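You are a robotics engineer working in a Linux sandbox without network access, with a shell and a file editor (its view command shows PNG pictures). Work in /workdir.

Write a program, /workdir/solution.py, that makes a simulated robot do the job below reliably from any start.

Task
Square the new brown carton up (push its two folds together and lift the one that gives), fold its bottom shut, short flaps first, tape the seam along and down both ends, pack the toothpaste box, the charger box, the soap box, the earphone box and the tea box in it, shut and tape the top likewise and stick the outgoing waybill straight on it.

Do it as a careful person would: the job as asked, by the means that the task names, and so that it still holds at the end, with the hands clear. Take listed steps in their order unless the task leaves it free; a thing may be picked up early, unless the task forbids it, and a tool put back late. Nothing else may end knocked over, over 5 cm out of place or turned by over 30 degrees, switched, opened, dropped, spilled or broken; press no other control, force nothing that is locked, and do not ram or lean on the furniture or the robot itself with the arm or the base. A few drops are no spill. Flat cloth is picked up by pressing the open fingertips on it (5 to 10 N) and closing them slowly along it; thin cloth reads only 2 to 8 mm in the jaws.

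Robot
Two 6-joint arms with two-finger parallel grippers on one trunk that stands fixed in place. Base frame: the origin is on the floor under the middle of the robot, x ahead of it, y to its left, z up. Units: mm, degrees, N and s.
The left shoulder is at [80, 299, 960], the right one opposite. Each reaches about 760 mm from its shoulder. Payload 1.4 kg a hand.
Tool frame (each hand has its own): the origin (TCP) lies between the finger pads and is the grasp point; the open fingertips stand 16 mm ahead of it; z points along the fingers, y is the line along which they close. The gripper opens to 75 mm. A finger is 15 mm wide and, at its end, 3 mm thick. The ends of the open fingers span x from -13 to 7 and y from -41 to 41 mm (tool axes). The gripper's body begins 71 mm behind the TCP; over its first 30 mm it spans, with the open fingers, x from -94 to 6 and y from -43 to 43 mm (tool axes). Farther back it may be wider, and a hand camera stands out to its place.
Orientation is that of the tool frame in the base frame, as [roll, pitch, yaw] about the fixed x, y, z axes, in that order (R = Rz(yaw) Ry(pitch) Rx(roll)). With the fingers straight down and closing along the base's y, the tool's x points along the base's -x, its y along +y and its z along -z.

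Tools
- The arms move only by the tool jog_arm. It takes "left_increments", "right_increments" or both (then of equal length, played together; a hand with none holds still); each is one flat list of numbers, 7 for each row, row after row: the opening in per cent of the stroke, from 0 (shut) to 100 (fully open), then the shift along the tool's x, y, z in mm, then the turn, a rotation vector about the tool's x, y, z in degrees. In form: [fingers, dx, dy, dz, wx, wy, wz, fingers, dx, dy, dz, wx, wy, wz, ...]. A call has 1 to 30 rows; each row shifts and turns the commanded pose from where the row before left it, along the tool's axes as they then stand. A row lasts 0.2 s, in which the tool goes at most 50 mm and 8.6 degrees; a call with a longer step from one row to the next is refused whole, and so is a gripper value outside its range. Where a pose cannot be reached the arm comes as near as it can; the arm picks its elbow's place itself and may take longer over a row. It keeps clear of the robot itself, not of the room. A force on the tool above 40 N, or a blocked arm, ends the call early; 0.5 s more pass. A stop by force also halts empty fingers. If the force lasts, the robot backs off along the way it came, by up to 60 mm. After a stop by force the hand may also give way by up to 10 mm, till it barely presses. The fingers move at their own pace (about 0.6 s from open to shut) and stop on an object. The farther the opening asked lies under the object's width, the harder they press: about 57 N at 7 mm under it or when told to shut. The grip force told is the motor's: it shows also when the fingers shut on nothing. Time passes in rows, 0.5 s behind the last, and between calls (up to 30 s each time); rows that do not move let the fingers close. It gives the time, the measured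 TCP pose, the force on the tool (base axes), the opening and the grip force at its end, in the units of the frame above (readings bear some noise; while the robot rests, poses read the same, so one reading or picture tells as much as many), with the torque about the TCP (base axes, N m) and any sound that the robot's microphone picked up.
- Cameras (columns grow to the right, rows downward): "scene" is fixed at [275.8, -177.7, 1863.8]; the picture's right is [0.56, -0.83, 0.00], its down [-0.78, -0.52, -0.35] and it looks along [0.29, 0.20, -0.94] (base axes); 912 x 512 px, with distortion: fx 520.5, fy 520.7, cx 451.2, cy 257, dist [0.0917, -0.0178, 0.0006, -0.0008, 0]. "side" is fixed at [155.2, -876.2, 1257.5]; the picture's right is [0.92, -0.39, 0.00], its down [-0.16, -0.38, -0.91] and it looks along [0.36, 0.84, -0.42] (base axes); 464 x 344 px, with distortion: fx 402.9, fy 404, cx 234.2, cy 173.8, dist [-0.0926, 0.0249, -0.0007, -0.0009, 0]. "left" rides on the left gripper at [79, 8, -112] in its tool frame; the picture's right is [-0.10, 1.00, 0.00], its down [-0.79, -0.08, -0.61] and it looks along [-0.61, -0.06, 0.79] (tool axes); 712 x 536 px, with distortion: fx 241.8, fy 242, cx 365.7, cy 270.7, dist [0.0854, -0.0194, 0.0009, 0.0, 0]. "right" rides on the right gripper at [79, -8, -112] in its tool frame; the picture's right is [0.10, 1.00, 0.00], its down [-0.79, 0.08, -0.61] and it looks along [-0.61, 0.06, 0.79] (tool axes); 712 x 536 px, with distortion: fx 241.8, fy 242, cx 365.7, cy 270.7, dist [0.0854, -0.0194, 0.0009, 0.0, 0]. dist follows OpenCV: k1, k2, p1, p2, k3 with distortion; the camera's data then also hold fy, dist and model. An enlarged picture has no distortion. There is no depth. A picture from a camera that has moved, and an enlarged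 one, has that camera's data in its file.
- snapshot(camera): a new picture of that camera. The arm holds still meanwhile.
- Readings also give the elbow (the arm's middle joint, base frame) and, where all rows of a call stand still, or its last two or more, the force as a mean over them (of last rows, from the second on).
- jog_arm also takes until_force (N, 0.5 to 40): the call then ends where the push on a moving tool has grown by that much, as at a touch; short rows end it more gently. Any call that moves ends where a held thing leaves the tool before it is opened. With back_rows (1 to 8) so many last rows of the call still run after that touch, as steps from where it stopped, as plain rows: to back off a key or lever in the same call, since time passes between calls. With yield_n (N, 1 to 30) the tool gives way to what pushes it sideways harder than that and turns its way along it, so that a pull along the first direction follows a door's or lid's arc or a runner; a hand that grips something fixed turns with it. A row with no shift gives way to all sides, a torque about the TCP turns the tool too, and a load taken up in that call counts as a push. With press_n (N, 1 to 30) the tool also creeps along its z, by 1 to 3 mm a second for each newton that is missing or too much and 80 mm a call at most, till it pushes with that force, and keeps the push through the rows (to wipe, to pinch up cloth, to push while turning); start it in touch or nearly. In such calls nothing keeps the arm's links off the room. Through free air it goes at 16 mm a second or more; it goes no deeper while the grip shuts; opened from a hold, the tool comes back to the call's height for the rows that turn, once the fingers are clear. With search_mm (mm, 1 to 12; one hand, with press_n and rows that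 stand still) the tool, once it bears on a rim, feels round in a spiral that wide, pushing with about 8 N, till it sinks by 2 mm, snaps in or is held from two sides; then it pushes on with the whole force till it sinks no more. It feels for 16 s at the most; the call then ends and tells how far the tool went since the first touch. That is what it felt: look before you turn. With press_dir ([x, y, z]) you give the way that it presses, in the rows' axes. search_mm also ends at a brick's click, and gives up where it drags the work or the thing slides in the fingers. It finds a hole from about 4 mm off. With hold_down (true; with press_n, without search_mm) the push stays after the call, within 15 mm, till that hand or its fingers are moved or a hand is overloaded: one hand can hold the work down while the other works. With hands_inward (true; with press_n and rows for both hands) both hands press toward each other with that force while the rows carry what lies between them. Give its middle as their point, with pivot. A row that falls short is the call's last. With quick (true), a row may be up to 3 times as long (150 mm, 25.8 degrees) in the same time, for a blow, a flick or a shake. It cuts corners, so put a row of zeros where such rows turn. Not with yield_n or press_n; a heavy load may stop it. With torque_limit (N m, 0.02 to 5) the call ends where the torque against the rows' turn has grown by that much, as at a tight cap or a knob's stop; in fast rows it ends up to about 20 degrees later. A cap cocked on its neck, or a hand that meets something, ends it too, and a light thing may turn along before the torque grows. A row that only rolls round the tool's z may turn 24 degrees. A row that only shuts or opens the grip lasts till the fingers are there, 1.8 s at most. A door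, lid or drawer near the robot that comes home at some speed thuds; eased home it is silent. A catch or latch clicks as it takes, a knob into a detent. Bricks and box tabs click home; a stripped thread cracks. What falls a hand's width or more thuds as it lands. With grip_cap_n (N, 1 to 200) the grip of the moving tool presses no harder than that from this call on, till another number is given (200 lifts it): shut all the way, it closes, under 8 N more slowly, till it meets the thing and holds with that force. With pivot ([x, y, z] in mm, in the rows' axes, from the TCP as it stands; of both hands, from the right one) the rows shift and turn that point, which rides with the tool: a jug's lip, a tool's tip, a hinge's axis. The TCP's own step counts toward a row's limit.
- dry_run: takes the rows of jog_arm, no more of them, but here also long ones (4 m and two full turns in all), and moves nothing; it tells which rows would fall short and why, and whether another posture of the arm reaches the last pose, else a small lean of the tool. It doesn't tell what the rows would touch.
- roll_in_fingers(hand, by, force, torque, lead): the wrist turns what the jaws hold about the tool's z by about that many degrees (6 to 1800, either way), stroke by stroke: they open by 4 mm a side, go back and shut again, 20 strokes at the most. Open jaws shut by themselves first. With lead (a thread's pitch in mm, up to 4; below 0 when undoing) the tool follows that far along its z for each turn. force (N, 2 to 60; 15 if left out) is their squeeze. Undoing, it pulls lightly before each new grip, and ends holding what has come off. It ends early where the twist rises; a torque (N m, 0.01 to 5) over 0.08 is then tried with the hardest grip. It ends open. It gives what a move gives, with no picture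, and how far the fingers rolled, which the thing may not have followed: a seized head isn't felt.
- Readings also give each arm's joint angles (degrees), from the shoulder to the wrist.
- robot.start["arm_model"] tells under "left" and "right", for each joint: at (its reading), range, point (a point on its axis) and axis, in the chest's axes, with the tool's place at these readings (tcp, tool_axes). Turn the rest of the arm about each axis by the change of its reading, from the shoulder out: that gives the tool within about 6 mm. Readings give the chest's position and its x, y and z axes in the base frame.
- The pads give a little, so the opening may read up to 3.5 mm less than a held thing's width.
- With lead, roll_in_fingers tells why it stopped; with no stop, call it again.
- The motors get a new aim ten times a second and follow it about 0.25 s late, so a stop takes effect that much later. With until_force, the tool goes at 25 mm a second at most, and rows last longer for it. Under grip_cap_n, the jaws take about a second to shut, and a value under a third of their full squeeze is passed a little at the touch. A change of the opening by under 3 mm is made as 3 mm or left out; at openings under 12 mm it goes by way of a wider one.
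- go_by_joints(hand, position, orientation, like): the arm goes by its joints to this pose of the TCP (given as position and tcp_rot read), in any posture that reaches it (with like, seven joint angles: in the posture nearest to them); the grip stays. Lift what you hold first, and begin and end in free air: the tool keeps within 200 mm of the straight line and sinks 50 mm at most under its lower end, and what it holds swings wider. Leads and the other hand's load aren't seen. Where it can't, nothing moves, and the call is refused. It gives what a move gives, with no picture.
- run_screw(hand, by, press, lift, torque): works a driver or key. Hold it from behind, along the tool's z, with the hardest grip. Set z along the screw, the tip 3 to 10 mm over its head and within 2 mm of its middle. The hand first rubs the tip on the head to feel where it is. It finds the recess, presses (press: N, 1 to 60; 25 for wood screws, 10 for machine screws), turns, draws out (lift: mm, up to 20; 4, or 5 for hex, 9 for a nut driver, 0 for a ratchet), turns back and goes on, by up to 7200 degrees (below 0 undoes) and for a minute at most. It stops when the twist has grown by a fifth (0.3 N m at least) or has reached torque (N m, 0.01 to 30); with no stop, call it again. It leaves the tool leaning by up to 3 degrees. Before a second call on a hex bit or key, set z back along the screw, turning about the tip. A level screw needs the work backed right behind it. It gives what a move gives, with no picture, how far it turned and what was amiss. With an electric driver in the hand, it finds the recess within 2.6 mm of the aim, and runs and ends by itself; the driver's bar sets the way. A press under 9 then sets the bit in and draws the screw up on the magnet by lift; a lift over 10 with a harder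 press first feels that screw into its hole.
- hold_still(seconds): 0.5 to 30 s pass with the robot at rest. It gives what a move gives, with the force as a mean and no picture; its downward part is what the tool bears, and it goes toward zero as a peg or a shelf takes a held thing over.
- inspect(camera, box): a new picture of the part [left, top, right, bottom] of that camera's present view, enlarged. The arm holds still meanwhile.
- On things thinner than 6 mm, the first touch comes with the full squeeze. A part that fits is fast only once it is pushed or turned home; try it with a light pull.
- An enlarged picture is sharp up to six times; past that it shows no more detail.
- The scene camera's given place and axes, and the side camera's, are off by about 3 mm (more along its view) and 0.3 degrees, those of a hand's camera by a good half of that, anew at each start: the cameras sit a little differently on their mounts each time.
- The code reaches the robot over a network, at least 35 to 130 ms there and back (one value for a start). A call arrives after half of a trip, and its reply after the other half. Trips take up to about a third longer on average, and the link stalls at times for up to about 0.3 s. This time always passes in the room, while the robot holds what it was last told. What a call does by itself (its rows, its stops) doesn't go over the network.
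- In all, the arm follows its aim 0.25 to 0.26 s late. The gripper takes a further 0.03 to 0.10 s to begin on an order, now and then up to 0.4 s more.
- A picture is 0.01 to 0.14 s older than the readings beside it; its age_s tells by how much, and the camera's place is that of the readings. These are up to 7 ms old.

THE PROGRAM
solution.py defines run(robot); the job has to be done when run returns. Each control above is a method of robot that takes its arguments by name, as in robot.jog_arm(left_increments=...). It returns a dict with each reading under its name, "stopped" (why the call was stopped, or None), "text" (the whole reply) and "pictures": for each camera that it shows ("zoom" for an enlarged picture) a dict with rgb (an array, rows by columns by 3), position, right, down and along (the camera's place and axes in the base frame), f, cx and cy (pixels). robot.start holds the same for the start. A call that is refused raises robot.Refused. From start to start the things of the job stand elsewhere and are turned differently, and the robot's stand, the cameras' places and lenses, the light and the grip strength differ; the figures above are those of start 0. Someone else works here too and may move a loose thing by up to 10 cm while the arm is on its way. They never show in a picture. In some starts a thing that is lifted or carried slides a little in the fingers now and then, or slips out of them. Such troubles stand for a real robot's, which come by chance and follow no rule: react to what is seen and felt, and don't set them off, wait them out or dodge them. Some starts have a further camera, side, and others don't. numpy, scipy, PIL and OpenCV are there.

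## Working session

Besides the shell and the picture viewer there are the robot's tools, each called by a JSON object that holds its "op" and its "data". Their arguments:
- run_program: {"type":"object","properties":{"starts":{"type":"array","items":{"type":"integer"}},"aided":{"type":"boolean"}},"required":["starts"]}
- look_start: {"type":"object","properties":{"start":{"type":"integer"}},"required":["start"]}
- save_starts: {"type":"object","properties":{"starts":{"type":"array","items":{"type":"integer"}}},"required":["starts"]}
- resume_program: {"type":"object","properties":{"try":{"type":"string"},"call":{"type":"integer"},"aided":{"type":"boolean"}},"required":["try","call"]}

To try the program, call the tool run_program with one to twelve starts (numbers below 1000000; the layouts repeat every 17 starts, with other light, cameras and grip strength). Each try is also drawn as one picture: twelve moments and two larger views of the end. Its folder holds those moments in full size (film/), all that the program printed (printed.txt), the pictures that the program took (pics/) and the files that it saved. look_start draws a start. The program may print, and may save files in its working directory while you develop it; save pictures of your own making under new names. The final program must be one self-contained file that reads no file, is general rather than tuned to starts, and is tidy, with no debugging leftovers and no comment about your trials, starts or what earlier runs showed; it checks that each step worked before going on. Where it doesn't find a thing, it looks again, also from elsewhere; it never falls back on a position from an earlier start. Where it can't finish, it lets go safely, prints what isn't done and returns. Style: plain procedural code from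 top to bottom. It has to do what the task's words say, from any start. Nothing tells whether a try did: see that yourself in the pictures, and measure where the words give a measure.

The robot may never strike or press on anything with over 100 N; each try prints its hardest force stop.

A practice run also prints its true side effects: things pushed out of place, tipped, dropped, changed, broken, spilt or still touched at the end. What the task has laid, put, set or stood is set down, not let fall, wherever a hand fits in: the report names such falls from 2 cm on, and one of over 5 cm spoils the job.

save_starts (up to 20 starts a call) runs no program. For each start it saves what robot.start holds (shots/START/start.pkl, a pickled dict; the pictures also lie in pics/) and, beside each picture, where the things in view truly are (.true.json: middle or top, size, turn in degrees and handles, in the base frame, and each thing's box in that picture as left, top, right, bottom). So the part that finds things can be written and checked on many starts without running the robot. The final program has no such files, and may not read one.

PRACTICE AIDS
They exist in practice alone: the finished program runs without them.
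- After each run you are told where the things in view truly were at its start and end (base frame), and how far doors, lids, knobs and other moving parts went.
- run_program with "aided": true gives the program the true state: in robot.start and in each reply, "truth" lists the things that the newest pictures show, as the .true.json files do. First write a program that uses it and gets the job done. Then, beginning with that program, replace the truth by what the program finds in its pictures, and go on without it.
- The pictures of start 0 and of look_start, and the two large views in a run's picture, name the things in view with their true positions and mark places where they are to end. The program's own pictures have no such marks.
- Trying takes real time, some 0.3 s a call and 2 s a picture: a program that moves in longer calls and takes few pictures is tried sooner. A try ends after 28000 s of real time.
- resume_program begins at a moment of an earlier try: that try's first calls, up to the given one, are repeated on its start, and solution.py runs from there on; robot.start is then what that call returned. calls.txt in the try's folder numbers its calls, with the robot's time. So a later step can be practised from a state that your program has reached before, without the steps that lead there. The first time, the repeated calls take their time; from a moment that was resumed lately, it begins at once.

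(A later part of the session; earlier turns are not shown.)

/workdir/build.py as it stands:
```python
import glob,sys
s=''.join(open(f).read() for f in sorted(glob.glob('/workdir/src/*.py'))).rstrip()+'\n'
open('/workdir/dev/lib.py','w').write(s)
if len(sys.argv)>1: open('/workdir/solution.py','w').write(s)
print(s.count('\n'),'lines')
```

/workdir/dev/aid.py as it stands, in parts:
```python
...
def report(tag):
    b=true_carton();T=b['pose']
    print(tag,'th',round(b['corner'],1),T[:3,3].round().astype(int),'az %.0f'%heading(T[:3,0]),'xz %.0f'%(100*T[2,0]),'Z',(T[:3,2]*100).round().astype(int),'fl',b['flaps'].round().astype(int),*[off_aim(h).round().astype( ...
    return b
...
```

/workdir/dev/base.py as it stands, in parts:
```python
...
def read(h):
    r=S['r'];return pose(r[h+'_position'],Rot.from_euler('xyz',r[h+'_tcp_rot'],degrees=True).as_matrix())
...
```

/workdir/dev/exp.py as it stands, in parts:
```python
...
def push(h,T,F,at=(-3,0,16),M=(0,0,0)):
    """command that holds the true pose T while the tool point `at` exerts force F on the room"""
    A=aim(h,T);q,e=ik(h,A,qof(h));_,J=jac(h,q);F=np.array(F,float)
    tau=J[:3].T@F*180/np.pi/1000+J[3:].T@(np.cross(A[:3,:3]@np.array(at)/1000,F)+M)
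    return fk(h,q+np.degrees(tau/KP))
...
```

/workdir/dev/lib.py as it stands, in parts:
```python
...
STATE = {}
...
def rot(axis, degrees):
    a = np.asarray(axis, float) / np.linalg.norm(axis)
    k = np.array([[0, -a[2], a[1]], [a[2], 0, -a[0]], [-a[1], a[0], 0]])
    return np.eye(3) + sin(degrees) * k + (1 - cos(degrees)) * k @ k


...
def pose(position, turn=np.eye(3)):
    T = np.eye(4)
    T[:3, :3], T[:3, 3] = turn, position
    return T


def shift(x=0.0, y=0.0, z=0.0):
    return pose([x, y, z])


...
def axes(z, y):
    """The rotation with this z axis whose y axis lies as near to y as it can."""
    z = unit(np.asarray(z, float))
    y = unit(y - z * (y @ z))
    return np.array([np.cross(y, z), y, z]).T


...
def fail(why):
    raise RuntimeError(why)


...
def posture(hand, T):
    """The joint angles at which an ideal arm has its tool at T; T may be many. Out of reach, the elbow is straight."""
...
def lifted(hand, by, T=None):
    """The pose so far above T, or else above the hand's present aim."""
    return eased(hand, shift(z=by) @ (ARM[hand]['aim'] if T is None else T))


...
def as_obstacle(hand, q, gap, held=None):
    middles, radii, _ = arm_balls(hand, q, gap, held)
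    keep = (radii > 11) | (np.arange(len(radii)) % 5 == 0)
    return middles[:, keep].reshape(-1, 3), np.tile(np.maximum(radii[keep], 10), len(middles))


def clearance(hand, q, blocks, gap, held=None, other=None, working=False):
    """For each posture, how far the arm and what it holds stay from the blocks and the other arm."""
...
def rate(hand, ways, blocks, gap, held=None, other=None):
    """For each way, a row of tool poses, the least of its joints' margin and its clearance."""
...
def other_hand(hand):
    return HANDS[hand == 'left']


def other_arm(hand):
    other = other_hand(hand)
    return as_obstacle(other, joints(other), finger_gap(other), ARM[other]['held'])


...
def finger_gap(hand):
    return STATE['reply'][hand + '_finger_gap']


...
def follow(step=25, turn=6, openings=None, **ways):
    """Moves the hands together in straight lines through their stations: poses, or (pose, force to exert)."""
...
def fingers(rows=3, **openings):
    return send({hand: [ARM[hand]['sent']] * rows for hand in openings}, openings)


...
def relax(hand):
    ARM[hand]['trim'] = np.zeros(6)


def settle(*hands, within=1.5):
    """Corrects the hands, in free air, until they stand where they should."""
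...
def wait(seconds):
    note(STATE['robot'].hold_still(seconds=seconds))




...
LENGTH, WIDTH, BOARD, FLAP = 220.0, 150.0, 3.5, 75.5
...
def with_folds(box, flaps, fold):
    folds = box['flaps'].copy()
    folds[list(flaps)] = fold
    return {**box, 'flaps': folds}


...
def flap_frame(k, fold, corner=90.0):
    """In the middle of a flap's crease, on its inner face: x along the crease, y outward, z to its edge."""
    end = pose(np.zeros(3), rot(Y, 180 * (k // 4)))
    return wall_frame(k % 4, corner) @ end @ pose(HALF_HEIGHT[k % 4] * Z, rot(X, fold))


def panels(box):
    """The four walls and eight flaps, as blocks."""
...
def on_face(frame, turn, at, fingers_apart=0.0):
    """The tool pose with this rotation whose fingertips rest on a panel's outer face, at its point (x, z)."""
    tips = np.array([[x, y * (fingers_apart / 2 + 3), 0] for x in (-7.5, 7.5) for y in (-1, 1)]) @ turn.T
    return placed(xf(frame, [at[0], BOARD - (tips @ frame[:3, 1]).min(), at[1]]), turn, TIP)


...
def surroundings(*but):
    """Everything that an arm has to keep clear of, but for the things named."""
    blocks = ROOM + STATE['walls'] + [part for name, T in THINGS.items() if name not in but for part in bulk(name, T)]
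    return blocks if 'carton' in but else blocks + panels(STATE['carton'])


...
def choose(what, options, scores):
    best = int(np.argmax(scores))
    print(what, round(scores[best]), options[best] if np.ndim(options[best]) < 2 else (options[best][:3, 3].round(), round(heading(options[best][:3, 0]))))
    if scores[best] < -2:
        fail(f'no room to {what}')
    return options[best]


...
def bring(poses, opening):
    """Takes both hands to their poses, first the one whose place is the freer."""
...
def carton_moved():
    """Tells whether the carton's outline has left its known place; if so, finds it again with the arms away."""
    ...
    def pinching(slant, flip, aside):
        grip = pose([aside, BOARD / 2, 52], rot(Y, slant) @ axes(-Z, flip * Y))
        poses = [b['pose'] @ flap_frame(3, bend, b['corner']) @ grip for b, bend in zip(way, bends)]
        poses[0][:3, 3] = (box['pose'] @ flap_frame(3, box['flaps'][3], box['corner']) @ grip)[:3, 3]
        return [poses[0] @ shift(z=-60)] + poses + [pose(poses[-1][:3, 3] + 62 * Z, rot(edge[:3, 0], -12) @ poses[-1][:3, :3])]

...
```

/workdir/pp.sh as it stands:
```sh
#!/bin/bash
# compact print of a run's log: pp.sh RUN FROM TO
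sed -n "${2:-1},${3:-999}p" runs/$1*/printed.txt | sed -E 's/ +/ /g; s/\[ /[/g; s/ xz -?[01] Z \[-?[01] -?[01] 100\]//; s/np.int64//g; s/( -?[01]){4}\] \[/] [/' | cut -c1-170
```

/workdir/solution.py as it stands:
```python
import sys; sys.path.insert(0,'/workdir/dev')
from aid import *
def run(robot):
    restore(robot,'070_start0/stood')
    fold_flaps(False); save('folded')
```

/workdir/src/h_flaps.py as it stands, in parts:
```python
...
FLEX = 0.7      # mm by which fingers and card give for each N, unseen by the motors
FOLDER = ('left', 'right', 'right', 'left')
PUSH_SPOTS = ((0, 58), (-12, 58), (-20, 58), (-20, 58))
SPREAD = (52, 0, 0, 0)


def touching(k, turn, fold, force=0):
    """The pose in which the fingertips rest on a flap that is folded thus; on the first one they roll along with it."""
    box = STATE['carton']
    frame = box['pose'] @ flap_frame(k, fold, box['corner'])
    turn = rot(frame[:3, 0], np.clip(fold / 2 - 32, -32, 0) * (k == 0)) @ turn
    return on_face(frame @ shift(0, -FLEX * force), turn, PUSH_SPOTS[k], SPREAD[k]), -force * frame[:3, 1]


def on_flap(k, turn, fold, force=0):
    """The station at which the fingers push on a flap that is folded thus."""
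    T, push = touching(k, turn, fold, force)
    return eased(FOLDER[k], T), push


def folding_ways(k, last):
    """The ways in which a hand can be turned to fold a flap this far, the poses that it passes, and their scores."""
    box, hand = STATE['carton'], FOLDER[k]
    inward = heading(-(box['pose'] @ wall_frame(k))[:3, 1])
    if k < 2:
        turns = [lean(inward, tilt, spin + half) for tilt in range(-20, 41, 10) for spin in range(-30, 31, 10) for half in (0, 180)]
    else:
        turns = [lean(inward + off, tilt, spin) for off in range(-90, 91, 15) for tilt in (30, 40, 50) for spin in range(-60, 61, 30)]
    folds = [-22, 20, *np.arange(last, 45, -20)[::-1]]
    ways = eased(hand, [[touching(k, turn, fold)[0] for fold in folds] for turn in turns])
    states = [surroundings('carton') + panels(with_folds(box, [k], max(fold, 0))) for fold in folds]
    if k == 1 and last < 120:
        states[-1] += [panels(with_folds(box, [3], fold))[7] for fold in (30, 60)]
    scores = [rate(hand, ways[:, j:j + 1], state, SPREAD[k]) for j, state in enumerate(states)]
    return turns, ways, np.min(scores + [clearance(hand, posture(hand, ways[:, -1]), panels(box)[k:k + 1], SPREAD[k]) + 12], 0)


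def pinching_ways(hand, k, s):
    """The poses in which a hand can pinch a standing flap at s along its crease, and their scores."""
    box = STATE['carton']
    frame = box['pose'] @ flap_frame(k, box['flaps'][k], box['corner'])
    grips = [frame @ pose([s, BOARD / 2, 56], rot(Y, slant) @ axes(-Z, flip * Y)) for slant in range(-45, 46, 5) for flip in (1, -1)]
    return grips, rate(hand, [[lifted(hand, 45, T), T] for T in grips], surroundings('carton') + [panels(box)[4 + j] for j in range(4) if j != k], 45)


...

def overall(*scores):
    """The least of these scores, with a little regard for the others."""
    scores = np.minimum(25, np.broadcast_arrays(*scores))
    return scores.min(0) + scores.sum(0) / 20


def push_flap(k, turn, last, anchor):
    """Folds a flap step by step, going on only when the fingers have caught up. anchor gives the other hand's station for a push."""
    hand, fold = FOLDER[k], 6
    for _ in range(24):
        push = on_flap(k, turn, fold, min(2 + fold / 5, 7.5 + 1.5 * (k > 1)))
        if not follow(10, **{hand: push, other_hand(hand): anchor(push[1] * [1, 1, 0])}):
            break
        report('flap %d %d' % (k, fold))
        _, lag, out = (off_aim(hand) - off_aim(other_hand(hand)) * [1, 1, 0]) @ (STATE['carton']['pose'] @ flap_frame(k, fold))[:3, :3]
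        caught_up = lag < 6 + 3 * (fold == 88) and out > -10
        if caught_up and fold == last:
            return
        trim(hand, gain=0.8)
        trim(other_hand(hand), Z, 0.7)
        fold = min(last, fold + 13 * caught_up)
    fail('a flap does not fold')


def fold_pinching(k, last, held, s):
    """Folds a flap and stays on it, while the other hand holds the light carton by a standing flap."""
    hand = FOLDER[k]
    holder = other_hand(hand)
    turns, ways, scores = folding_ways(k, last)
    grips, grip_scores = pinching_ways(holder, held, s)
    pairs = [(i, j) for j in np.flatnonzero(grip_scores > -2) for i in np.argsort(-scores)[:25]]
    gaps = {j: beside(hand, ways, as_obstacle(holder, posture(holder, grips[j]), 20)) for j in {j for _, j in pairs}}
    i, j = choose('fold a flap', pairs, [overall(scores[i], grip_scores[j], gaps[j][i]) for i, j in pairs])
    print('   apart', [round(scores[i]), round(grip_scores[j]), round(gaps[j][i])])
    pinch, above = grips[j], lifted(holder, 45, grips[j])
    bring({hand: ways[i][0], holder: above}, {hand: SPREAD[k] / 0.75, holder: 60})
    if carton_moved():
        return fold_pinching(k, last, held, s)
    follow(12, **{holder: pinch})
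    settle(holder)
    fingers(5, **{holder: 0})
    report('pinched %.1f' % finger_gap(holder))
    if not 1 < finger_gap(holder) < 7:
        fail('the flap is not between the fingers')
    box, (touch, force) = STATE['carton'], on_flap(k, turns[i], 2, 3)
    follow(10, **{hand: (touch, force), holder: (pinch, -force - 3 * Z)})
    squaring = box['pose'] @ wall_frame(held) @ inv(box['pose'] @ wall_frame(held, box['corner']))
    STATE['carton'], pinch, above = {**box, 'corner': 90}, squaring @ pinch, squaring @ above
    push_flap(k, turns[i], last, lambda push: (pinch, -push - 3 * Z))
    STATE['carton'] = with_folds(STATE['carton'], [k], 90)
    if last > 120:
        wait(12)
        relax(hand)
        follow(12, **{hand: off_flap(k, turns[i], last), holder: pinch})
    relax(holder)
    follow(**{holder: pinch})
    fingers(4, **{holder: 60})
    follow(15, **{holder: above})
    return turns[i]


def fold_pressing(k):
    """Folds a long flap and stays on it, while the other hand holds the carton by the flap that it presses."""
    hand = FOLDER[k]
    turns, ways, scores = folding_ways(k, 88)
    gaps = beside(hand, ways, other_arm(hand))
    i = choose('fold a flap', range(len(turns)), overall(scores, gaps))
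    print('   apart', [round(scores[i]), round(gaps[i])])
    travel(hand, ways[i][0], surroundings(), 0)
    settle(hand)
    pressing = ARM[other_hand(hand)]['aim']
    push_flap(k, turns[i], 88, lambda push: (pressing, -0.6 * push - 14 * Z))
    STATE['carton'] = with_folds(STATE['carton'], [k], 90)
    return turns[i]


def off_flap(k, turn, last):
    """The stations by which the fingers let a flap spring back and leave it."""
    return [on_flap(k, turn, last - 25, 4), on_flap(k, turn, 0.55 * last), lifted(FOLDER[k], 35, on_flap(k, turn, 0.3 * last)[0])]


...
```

```bash
cd /workdir && python3 - <<'E'
p='src/h_flaps.py';s=open(p).read()
a=s.index('SPREAD = ');b=s.index('def on_flap')
s=s[:a]+'''

def touching(k, turn, fold, force=0):
    """The pose in which the shut fingers rest on a flap that is folded thus, and their push."""
    box = STATE['carton']
    frame = box['pose'] @ flap_frame(k, fold, box['corner'])
    return on_face(frame @ shift(0, -FLEX * force), turn, PUSH_SPOTS[k]), -force * frame[:3, 1]


'''+s[b:]
s=s.replace('SPREAD[k] / 0.75','0').replace('SPREAD[k]','0')
a=s.index('def pinching_ways');b=s.index('def overall')
s=s[:a]+'''def pinching(held, grip, k, fold):
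    """The pose of the hand that pinches one flap while another is folded thus.

    The unbraced carton would shear under the first push, so there the pinched flap is leaned in between its neighbours.
    """
    box = STATE['carton']
    return box['pose'] @ flap_frame(held, np.interp(fold, (45, 90), (38, 12)) * (k == 0), 90) @ grip


def beside(hand, ways, others):
    """A score for how far each way stays from the other arm; a soft arm is told to go well beyond where it stands."""
    gaps = np.min([clearance(hand, q, [], 0, None, other) for q, other in zip(posture(hand, ways).transpose(1, 0, 2), others)], 0)
    return np.minimum(gaps, gaps / 3)


'''+s[b:]
s=s.replace("    return turns, ways, np.min(","    return turns, folds, ways, np.min(")
s=s.replace("turns, ways, scores = folding_ways(k, 88)\n    gaps = beside(hand, ways, other_arm(hand))","turns, folds, ways, scores = folding_ways(k, 88)\n    gaps = beside(hand, ways, [other_arm(hand)] * len(folds))")
s=s.replace("anchor(push[1] * [1, 1, 0])","anchor(fold, push[1] * [1, 1, 0])").replace("lambda push: (pressing","lambda fold, push: (pressing")
a=s.index('def fold_pinching');b=s.index('def fold_pressing')
s=s[:a]+'''def fold_pinching(k, last, held, s):
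    """Folds a flap and stays on it, while the other hand holds the light carton by a standing flap."""
    box, hand = STATE['carton'], FOLDER[k]
    holder = other_hand(hand)
    turns, folds, ways, scores = folding_ways(k, last)
    grips = [pose([s, BOARD / 2, 56], rot(Y, slant) @ axes(-Z, flip * Y)) for slant in range(-45, 46, 5) for flip in (1, -1)]
    standing = box['pose'] @ flap_frame(held, box['flaps'][held], box['corner'])
    grip_scores = rate(holder, [[lifted(holder, 45, standing @ grip), standing @ grip, pinching(held, grip, k, 0)] for grip in grips],
                       surroundings('carton') + [panels(box)[4 + j] for j in range(4) if j != held], 45)
    pairs = [(i, j) for j in np.flatnonzero(grip_scores > -2) for i in np.argsort(-scores)[:25]]
    gaps = {j: beside(hand, ways, [as_obstacle(holder, posture(holder, pinching(held, grips[j], k, fold)), 20) for fold in folds])
            for j in {j for _, j in pairs}}
    i, j = choose('fold a flap', pairs, [overall(scores[i], grip_scores[j], gaps[j][i]) for i, j in pairs])
    print('   apart', [round(scores[i]), round(grip_scores[j]), round(gaps[j][i])])
    turn, grip = turns[i], grips[j]
    bring({hand: ways[i][0], holder: lifted(holder, 45, standing @ grip)}, {hand: 0, holder: 60})
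    if carton_moved():
        return fold_pinching(k, last, held, s)
    follow(12, **{holder: standing @ grip})
    settle(holder)
    fingers(5, **{holder: 0})
    report('pinched %.1f' % finger_gap(holder))
    if not 1 < finger_gap(holder) < 7:
        fail('the flap is not between the fingers')
    follow(8, 4, **{holder: (pinching(held, grip, k, 0), -5 * Z)})
    report('braced')
    STATE['carton'] = {**box, 'corner': 90}
    push_flap(k, turn, last, lambda fold, push: (pinching(held, grip, k, fold), -push - 5 * Z))
    STATE['carton'] = with_folds(with_folds(STATE['carton'], [k], 90), [held], 12 * (k == 0))
    pinch = pinching(held, grip, k, last)
    if last > 120:
        wait(12)
        relax(hand)
        follow(12, **{hand: off_flap(k, turn, last), holder: pinch})
    relax(holder)
    follow(**{holder: pinch})
    fingers(4, **{holder: 60})
    follow(15, **{holder: lifted(holder, 45, pinch)})
    return turn


'''+s[b:]
open(p,'w').write(s)
E
python3 build.py
```

```text
1681 lines
```

{"op": "resume_program", "data": {"try": "070_start0", "call": 212, "aided": true}}

```text
start 0: the program crashed; ended at 350 s after 19 calls; force stops 0; side effects: send carton left bottom is still touched; send carton right bottom is still touched; picture: runs/082_start0/film.png
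truly, at the start (base frame, mm): new brown carton middle [505.0, 99.0, 752.0], turned -68.0 degrees; toothpaste box middle [484.0, 305.0, 767.0], turned -7.0 degrees; new brown carton inside top [463.0, 82.0, 828.0], turned -68.0 degrees; charger box middle [617.0, 342.0, 767.0], turned -9.0 degrees; soap box middle [493.0, 398.0, 765.0], turned 154.0 degrees; earphone box middle [725.0, 379.0, 764.0], turned 6.0 degrees; tea box middle [676.0, 196.0, 770.0], turned 105.0 degrees; outgoing waybill middle [545.0, -448.0, 825.0], turned -69.0 degrees; new brown carton front bottom flap middle [422.0, 66.0, 752.0], turned to 0.0 degrees (shut 90.0, open 0.0); new brown carton left bottom flap middle [413.0, 100.0, 758.0], turned to 0.0 degrees (shut 90.0, open 0.0); new brown carton back bottom flap middle [478.0, -74.0, 761.0], turned to 0.0 degrees (shut 90.0, open 0.0); new brown carton left wall middle [492.0, 131.0, 758.0], turned to 2.0 degrees (shut 90.0, open 0.0); new brown carton right bottom flap middle [495.0, -105.0, 754.0], turned to -0.0 degrees (shut 90.0, open 0.0); door lever middle [189.0, 572.0, 1021.0], turned to -0.0 degrees (shut 0.0, open 40.0); new brown carton left top flap middle [571.0, 163.0, 758.0], turned to 0.0 degrees (shut 90.0, open 0.0); new brown carton back wall middle [560.0, -41.0, 761.0], turned to 178.0 degrees (shut 90.0, open 0.0)
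truly, at the end (base frame, mm): new brown carton middle [362.0, -100.0, 877.0], turned -33.0 degrees; toothpaste box middle [484.0, 305.0, 767.0], turned -7.0 degrees; new brown carton inside top [404.0, -36.0, 922.0], turned -33.0 degrees; charger box middle [617.0, 342.0, 767.0], turned -9.0 degrees; soap box middle [493.0, 398.0, 765.0], turned 154.0 degrees; earphone box middle [725.0, 379.0, 764.0], turned 6.0 degrees; tea box middle [676.0, 196.0, 770.0], turned 105.0 degrees; outgoing waybill middle [545.0, -448.0, 825.0], turned -69.0 degrees; new brown carton right bottom flap middle [483.0, -86.0, 954.0], turned to 37.1 degrees (shut 90.0, open 0.0); new brown carton left bottom flap middle [321.0, 18.0, 961.0], turned to 13.5 degrees (shut 90.0, open 0.0); new brown carton right wall middle [501.0, -99.0, 876.0], turned to 86.9 degrees (shut 90.0, open 0.0); new brown carton back bottom flap middle [453.0, 23.0, 966.0], turned to 0.9 degrees (shut 90.0, open 0.0); new brown carton front bottom flap middle [362.0, -100.0, 966.0], turned to 0.3 degrees (shut 90.0, open 0.0); new brown carton left wall middle [314.0, 24.0, 878.0], turned to 86.9 degrees (shut 90.0, open 0.0); new brown carton back wall middle [453.0, 24.0, 877.0], turned to 93.1 degrees (shut 90.0, open 0.0); new brown carton right top flap middle [500.0, -99.0, 791.0], turned to 0.2 degrees (shut 90.0, open 0.0)
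truly, parts that move: new brown carton front bottom flap turns from 90 (shut) to 0 (open) degrees: 0 at the start, 0 to 0.3 on the way, 0.3 at the end; new brown carton left bottom flap turns from 90 (shut) to 0 (open) degrees: 0 at the start, 0 to 13.9 on the way, 13.5 at the end; new brown carton back bottom flap turns from 90 (shut) to 0 (open) degrees: 0 at the start, 0 to 1.4 on the way, 0.9 at the end; new brown carton left wall turns from 90 (shut) to 0 (open) degrees: 2 at the start, 2 to 89.4 on the way, 86.9 at the end; new brown carton right bottom flap turns from 90 (shut) to 0 (open) degrees: -0 at the start, -0.1 to 37.1 on the way, 37.1 at the end; door lever turns from 0 (shut) to 40 (open) degrees: -0 at the start, -0 to -0 on the way, -0 at the end; new brown carton left top flap turns from 90 (shut) to 0 (open) degrees: 0 at the start, 0 to 1.2 on the way, 1.2 at the end; new brown carton back wall turns from 90 (shut) to 0 (open) degrees: 178 at the start, 90.6 to 178 on the way, 93.1 at the end
fold a flap 2 (np.int64(92), np.int64(29))
   apart [1, 28, 2]
pinched 2.6 th 80.7 [419 -37 876] az 142 xz -0 Z [  0   0 100] fl [0 0 0 1 1 0 1 0] [ 1 -1  2] [0 1 0] give 1 10
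braced th 89.4 [409 -33 876] az 144 xz 0 Z [  0   0 100] fl [ 0 36  0  1  1  0  1  0] [ 1 -1  2] [-7  4 -1] give 1 29
flap 0 6 th 89.0 [409 -34 877] az 145 xz 1 Z [  1   0 100] fl [14 37  0  1  1  0  1  0] [ 2 -3  5] [-8  8 -3] give 15 34
cut short: ['left hand out of reach, approached as far as the arm can: row 1 (row 1: the arm would meet the other arm; short by 14.0 mm and 2.0 degrees)']
Traceback (most recent call last):
  File "solution.py", line 5, in run
    fold_flaps(False); save('folded')
    ~~~~~~~~~~^^^^^^^
  File "/workdir/dev/lib.py", line 1429, in fold_flaps
    fold_pinching(0, 144, 1, 0)
    ~~~~~~~~~~~~~^^^^^^^^^^^^^^
  File "/workdir/dev/lib.py", line 1386, in fold_pinching
    push_flap(k, turn, last, lambda fold, push: (pinching(held, grip, k, fold), -push - 5 * Z))
    ~~~~~~~~~^^^^^^^^^^^^^^^^^^^^^^^^^^^^^^^^^^^^^^^^^^^^^^^^^^^^^^^^^^^^^^^^^^^^^^^^^^^^^^^^^^
  File "/workdir/dev/lib.py", line 1356, in push_flap
    fail('a flap does not fold')
    ~~~~^^^^^^^^^^^^^^^^^^^^^^^^
  File "/workdir/dev/lib.py", line 104, in fail
    raise RuntimeError(why)
RuntimeError: a flap does not fold
```

```bash
cd /workdir
python3 - <<'E'
p='src/h_flaps.py';s=open(p).read()
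s=s.replace("np.interp(fold, (45, 90), (38, 12)) * (k == 0)","np.interp(fold, (30, 80), (18, 8)) * (k == 0)").replace("[held], 12 * (k == 0))","[held], 6 * (k == 0))")
s=s.replace("""    hand, fold = FOLDER[k], 6
    for _ in range(24):
        push = on_flap(k, turn, fold, min(2 + fold / 5, 7.5 + 1.5 * (k > 1)))
        if not follow(10, **{hand: push, other_hand(hand): anchor(fold, push[1] * [1, 1, 0])}):
            break
""","""    hand, fold = FOLDER[k], 36
    follow(10, **{hand: on_flap(k, turn, 0)})
    for _ in range(20):
        push = on_flap(k, turn, fold, 7.5 + 1.5 * (k > 1))
        if not follow(12, **{hand: push, other_hand(hand): anchor(fold, push[1] * [1, 1, 0])}):
            break
""")
open(p,'w').write(s)
E
python3 build.py
```

```text
1682 lines
```

{"op": "resume_program", "data": {"try": "070_start0", "call": 212, "aided": true}}

```text
start 0: the program ran to its end; ended at 523 s after 225 calls; force stops 0; side effects: none; picture: runs/083_start0/film.png
truly, at the start (base frame, mm): new brown carton middle [505.0, 99.0, 752.0], turned -68.0 degrees; toothpaste box middle [484.0, 305.0, 767.0], turned -7.0 degrees; new brown carton inside top [463.0, 82.0, 828.0], turned -68.0 degrees; charger box middle [617.0, 342.0, 767.0], turned -9.0 degrees; soap box middle [493.0, 398.0, 765.0], turned 154.0 degrees; earphone box middle [725.0, 379.0, 764.0], turned 6.0 degrees; tea box middle [676.0, 196.0, 770.0], turned 105.0 degrees; outgoing waybill middle [545.0, -448.0, 825.0], turned -69.0 degrees; new brown carton front bottom flap middle [422.0, 66.0, 752.0], turned to 0.0 degrees (shut 90.0, open 0.0); new brown carton left bottom flap middle [413.0, 100.0, 758.0], turned to 0.0 degrees (shut 90.0, open 0.0); new brown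 carton back bottom flap middle [478.0, -74.0, 761.0], turned to 0.0 degrees (shut 90.0, open 0.0); new brown carton left wall middle [492.0, 131.0, 758.0], turned to 2.0 degrees (shut 90.0, open 0.0); new brown carton right bottom flap middle [495.0, -105.0, 754.0], turned to -0.0 degrees (shut 90.0, open 0.0); door lever middle [189.0, 572.0, 1021.0], turned to -0.0 degrees (shut 0.0, open 40.0); new brown carton left top flap middle [571.0, 163.0, 758.0], turned to 0.0 degrees (shut 90.0, open 0.0); new brown carton back wall middle [560.0, -41.0, 761.0], turned to 178.0 degrees (shut 90.0, open 0.0)
truly, at the end (base frame, mm): new brown carton middle [413.0, -55.0, 876.0], turned -20.0 degrees; toothpaste box middle [484.0, 305.0, 767.0], turned -7.0 degrees; new brown carton inside top [440.0, 17.0, 921.0], turned -20.0 degrees; charger box middle [617.0, 342.0, 767.0], turned -9.0 degrees; soap box middle [493.0, 398.0, 765.0], turned 154.0 degrees; earphone box middle [725.0, 379.0, 764.0], turned 6.0 degrees; tea box middle [676.0, 196.0, 770.0], turned 105.0 degrees; outgoing waybill middle [545.0, -448.0, 825.0], turned -69.0 degrees; door lever middle [189.0, 572.0, 1021.0], turned to -0.0 degrees (shut 0.0, open 40.0); blue tape gun middle [401.0, -307.0, 779.0], turned -69.0 degrees; new brown carton left wall middle [335.0, 56.0, 876.0], turned to 90.1 degrees (shut 90.0, open 0.0); new brown carton front bottom flap middle [414.0, -54.0, 965.0], turned to 1.4 degrees (shut 90.0, open 0.0); new brown carton left bottom flap middle [371.0, 43.0, 923.0], turned to 90.6 degrees (shut 90.0, open 0.0); new brown carton left top flap middle [336.0, 56.0, 792.0], turned to 1.1 degrees (shut 90.0, open 0.0); new brown carton back bottom flap middle [456.0,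 60.0, 950.0], turned to 53.2 degrees (shut 90.0, open 0.0); new brown carton back wall middle [467.0, 89.0, 876.0], turned to 89.9 degrees (shut 90.0, open 0.0)
truly, parts that move: new brown carton front bottom flap turns from 90 (shut) to 0 (open) degrees: 0 at the start, -2.3 to 7.3 on the way, 1.4 at the end; new brown carton left bottom flap turns from 90 (shut) to 0 (open) degrees: 0 at the start, 0 to 149.1 on the way, 90.6 at the end; new brown carton back bottom flap turns from 90 (shut) to 0 (open) degrees: 0 at the start, -0.1 to 90.4 on the way, 53.2 at the end; new brown carton left wall turns from 90 (shut) to 0 (open) degrees: 2 at the start, 2 to 92.4 on the way, 90.1 at the end; new brown carton right bottom flap turns from 90 (shut) to 0 (open) degrees: -0 at the start, -0.1 to 140.9 on the way, 87.1 at the end; door lever turns from 0 (shut) to 40 (open) degrees: -0 at the start, -0 to -0 on the way, -0 at the end; new brown carton left top flap turns from 90 (shut) to 0 (open) degrees: 0 at the start, 0 to 1.2 on the way, 1.1 at the end; new brown carton back wall turns from 90 (shut) to 0 (open) degrees: 178 at the start, 87.6 to 178 on the way, 89.9 at the end
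-2] give 46 69
flap 3 36 th 88.2 [405 -56 880] az 149 xz 0 Z [ -3  -5 100] fl [90 86  7 15  1  0  0  0] [-2  1  0] [-6 -9 -2] give 46 76
flap 3 36 th 88.2 [406 -56 880] az 149 xz -0 Z [ -3  -5 100] fl [90 86  7 15  1  0  0  0] [ 3 -2  1] [-6 -9 -2] give 47 82
flap 3 36 th 88.2 [406 -55 880] az 149 xz 0 Z [ -3  -5 100] fl [90 86  7 16  1  0  0  0] [ 3 -2  1] [-6 -8 -2] give 47 84
flap 3 36 th 89.1 [413 -43 879] az 149 xz 0 Z [ -2  -3 100] fl [90 86  3 36  1  0  0  0] [ 2 -3  3] [ 1  2 -1] give 46 75
flap 3 49 th 92.4 [418 -34 876] az 146 xz 0 Z [  1   0 100] fl [90 87 -1 65  1  0  0  2] [-5 -6 -2] [ 3  6 -1] give 33 60
flap 3 62 th 92.4 [421 -30 876] az 145 xz 0 Z [  0   0 100] fl [90 88 -2 79  1  0  0  3] [-9 -8 -3] [ 5 10 -1] give 19 41
flap 3 75 th 92.4 [422 -29 876] az 145 xz 0 Z [  0   0 100] fl [90 90 -2 88  1  0  0  3] [-6 -3 -4] [ 5  9 -1] give 18 25
flap 3 88 th 92.4 [422 -28 876] az 144 xz -0 Z [  0   0 100] fl [90 90 -2 90  1  0  0  3] [-2  0  4] [ 5  8 -1] give 36 18
fold a flap 13 131
   apart [29, 12]
flap 2 36 th 90.8 [432  -6 876] az 153 xz 0 Z [  0   0 100] fl [91 90  4 90  1  0  0  3] [ -9   0 -10] [  2  -1 -13] give 41 12
flap 2 49 th 90.8 [432  -6 876] az 153 xz 0 Z [  0   0 100] fl [91 90  4 90  1  0  0  3] [ -8   1 -10] [ -5  -8 -13] give 42 6
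flap 2 49 th 90.8 [433  -5 876] az 153 xz 0 Z [  0   0 100] fl [91 90  4 90  1  0  0  3] [ -8   1 -10] [ -4  -7 -12] give 43 14
flap 2 49 th 90.7 [434  -4 876] az 154 xz 0 Z [  0   0 100] fl [91 90  4 90  1  0  0  3] [-6  1 -9] [ -3  -6 -10] give 43 22
flap 2 62 th 90.7 [441   0 876] az 157 xz -0 Z [  0   1 100] fl [91 90  4 90  1  0 -2  3] [  0   3 -10] [-4 -5  1] give 44 11
flap 2 75 th 90.6 [445   4 876] az 158 xz -0 Z [  0   1 100] fl [91 90  2 90  1  0 -2  3] [  5   3 -11] [-10  -4  -9] give 45 7
flap 2 75 th 90.0 [449   6 876] az 159 xz -0 Z [  0   1 100] fl [91 90  2 90  1  0 -2  3] [  9   2 -12] [-6 -2 -7] give 43 10
flap 2 75 th 90.0 [449   7 876] az 159 xz -0 Z [  0   1 100] fl [91 90  2 90  1  0 -2  3] [  9   1 -12] [-5 -2 -7] give 43 16
flap 2 75 th 89.9 [450  12 876] az 161 xz 0 Z [  0   0 100] fl [91 90  2 90  1  0 -2  3] [  8   1 -13] [ 2  2 -1] give 42 13
flap 2 88 th 89.9 [450  12 876] az 161 xz 0 Z [  0   0 100] fl [91 90  2 90  1  0 -2  3] [  8   2 -14] [ 0 -1  7] give 44 7
  found [433.  12.] 159.1 89.9 [90. 90. 55. 55.  0.  0.  0.  0.] 0.87
rest th 90.1 [440  17 876] az 159 xz 0 Z [  0   0 100] fl [91 90  1 53  1  0 -2  3] [-2  1 -2] [-1  3  2] give 4 6
saved folded at 520.1
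```

```bash
cd /workdir && ./pp.sh 083 1 62
```

```text
fold a flap 13 ((76), (33))
 apart [11, 30, 15]
pinched 2.6 th 81.0 [419 -37 876] az 142 fl [0 0 0 1] [1 1 0] [0 -1 0] give 1 7
braced th 90.3 [409 -31 876] az 142 fl [0 15 0 1] [1 1 0] [-9 4 -2] give 1 32
flap 0 36 th 89.3 [410 -34 876] az 143 fl [49 15 0 1] [-4 6 -14] [-10 7 -4] give 40 55
flap 0 49 th 89.2 [410 -36 876] az 144 fl [57 14 0 1] [0 1 -2] [-8 6 -4] give 26 46
flap 0 62 th 89.3 [410 -36 876] az 144 fl [69 11 0 1] [-2 2 0] [-7 3 -4] give 17 40
flap 0 75 th 88.9 [411 -36 876] az 144 fl [84 8 0 1] [-3 2 -4] [-5 2 -4] give 16 38
flap 0 88 th 88.4 [412 -37 876] az 144 fl [96 7 0 1] [-3 2 -2] [-3 0 -3] give 22 39
flap 0 101 th 88.4 [413 -37 877] az 144 fl [110 7 0 1] [-4 3 -3] [-2 -2 -4] give 28 42
flap 0 114 th 88.3 [418 -40 876] az 143 fl [127 7 0 1] [-4 3 -4] [2 -7 -4] give 31 43
flap 0 127 th 88.3 [420 -42 878] az 143 xz 2 Z [1 -1 100] fl [144 9 0 1] [-5 4 -1] [5 -9 -3] give 26 43
flap 0 127 th 88.3 [420 -42 879] az 143 xz 2 Z [2 -1 100] fl [144 10 0 1] [-5 3 -1] [5 -8 -4] give 22 38
flap 0 127 th 88.3 [420 -43 879] az 143 xz 2 Z [2 -1 100] fl [144 10 0 1] [-4 2 -1] [5 -8 -3] give 19 33
flap 0 140 th 88.3 [420 -42 878] az 144 fl [149 9 0 1] [0 -1 0] [5 -6 -4] give 24 34
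flap 0 144 th 88.2 [420 -41 877] az 144 fl [149 9 0 1] [2 -2 2] [5 -5 -4] give 29 32
 found [406. -42.] 143.9 89.6 [90. 6. 0. 0. 0. 0. 0. 0.] 0.94
rest th 88.5 [413 -36 876] az 144 fl [91 3 0 1] [-2 0 -1] [-1 3 1] give 4 6
saved short0 at 385.8
fold a flap 16 ((33), (0))
 apart [14, 50, 16]
pinched 2.6 th 88.4 [412 -36 876] az 144 fl [91 3 0 0] [0 0 -2] [1 1 1] give 4 5
braced th 88.4 [412 -36 876] az 144 fl [91 3 0 0] [0 0 -3] [1 1 1] give 34 5
flap 1 36 th 87.4 [409 -37 876] az 143 fl [91 55 0 0] [1 -1 -2] [-15 10 -7] give 10 28
flap 1 49 th 87.4 [409 -36 876] az 144 fl [91 57 0 0] [1 -1 -2] [-7 3 -1] give 10 27
flap 1 62 th 87.4 [409 -37 876] az 144 fl [91 70 0 0] [0 -1 -2] [-4 1 -3] give 15 23
flap 1 75 th 87.6 [409 -37 876] az 143 fl [91 88 0 0] [0 0 -3] [0 -3 -8] give 24 15
flap 1 88 th 87.8 [410 -37 876] az 144 fl [91 94 0 0] [0 0 -3] [4 -6 -1] give 33 21
flap 1 101 th 87.5 [411 -37 876] az 144 fl [91 119 0 0] [0 1 -3] [9 -7 -7] give 43 22
flap 1 101 th 87.5 [411 -37 876] az 144 fl [91 119 0 0] [0 0 -3] [9 -7 -7] give 43 13
flap 1 114 th 91.0 [415 -39 876] az 145 fl [91 108 0 0] [-1 2 -3] [6 -7 11] give 52 19
flap 1 114 th 90.6 [416 -38 876] az 145 fl [91 112 0 0] [-1 1 -3] [7 -5 7] give 51 19
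flap 1 114 th 90.6 [416 -38 876] az 145 fl [91 115 0 0] [-1 1 -3] [7 -3 5] give 51 22
flap 1 114 th 90.6 [416 -38 876] az 145 fl [91 120 0 0] [-1 1 -3] [5 -1 0] give 50 22
flap 1 127 th 90.6 [416 -38 876] az 145 fl [91 132 0 0] [-2 1 -4] [6 -1 -1] give 57 23
flap 1 140 th 92.4 [418 -39 876] az 145 fl [91 140 0 0] [-2 2 -4] [3 -1 -2] give 63 19
flap 1 144 th 92.4 [418 -39 876] az 145 fl [91 141 0 0] [-2 2 -4] [2 3 1] give 64 19
 found [409. -44.] 144.8 90.5 [90. 90. 0. 0. 0. 0. 0. 0.] 0.99
rest th 92.4 [417 -39 876] az 145 fl [90 86 0 0] [-3 3 -2] [-1 3 2] give 4 7
saved shorts at 442.2
fold a flap 29 ((130), (31))
 apart [30, 27, 25]
pinched 2.6 th 91.7 [418 -38 876] az 145 fl [90 86 0 0] [-7 1 -7] [1 1 0] give 7 3
braced th 91.6 [418 -39 876] az 145 fl [90 86 0 0] [-7 1 -6] [1 1 -1] give 7 20
flap 3 36 th 88.2 [408 -51 876] az 149 fl [90 86 3 14] [4 11 -9] [-3 -3 -2] give 40 45
flap 3 36 th 88.2 [407 -52 876] az 149 fl [90 86 4 14] [3 9 -9] [-3 -4 -1] give 45 48
flap 3 36 th 88.2 [406 -54 878] az 149 xz 0 Z [-1 -3 100] fl [90 86 6 14] [0 6 -5] [-5 -7 -2] give 46 54
flap 3 36 th 88.2 [406 -55 879] az 149 xz 0 Z [-3 -5 100] fl [90 86 7 14] [-1 3 -2] [-6 -9 -2] give 46 62
flap 3 36 th 88.2 [406 -56 880] az 149 xz 0 Z [-3 -5 100] fl [90 86 7 14] [-1 2 -1] [-6 -9 -2] give 46 69
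flap 3 36 th 88.2 [405 -56 880] az 149 xz 0 Z [-3 -5 100] fl [90 86 7 15] [-2 1 0] [-6 -9 -2] give 46 76
flap 3 36 th 88.2 [406 -56 880] az 149 xz -0 Z [-3 -5 100] fl [90 86 7 15] [3 -2 1] [-6 -9 -2] give 47 82
flap 3 36 th 88.2 [406 -55 880] az 149 xz 0 Z [-3 -5 100] fl [90 86 7 16] [3 -2 1] [-6 -8 -2] give 47 84
flap 3 36 th 89.1 [413 -43 879] az 149 xz 0 Z [-2 -3 100] fl [90 86 3 36] [2 -3 3] [1 2 -1] give 46 75
flap 3 49 th 92.4 [418 -34 876] az 146 fl [90 87 -1 65 1 0 0 2] [-5 -6 -2] [3 6 -1] give 33 60
flap 3 62 th 92.4 [421 -30 876] az 145 fl [90 88 -2 79 1 0 0 3] [-9 -8 -3] [5 10 -1] give 19 41
flap 3 75 th 92.4 [422 -29 876] az 145 fl [90 90 -2 88 1 0 0 3] [-6 -3 -4] [5 9 -1] give 18 25
flap 3 88 th 92.4 [422 -28 876] az 144 fl [90 90 -2 90 1 0 0 3] [-2 0 4] [5 8 -1] give 36 18
fold a flap 13 131
 apart [29, 12]
flap 2 36 th 90.8 [432 -6 876] az 153 fl [91 90 4 90 1 0 0 3] [-9 0 -10] [2 -1 -13] give 41 12
flap 2 49 th 90.8 [432 -6 876] az 153 fl [91 90 4 90 1 0 0 3] [-8 1 -10] [-5 -8 -13] give 42 6
flap 2 49 th 90.8 [433 -5 876] az 153 fl [91 90 4 90 1 0 0 3] [-8 1 -10] [-4 -7 -12] give 43 14
```

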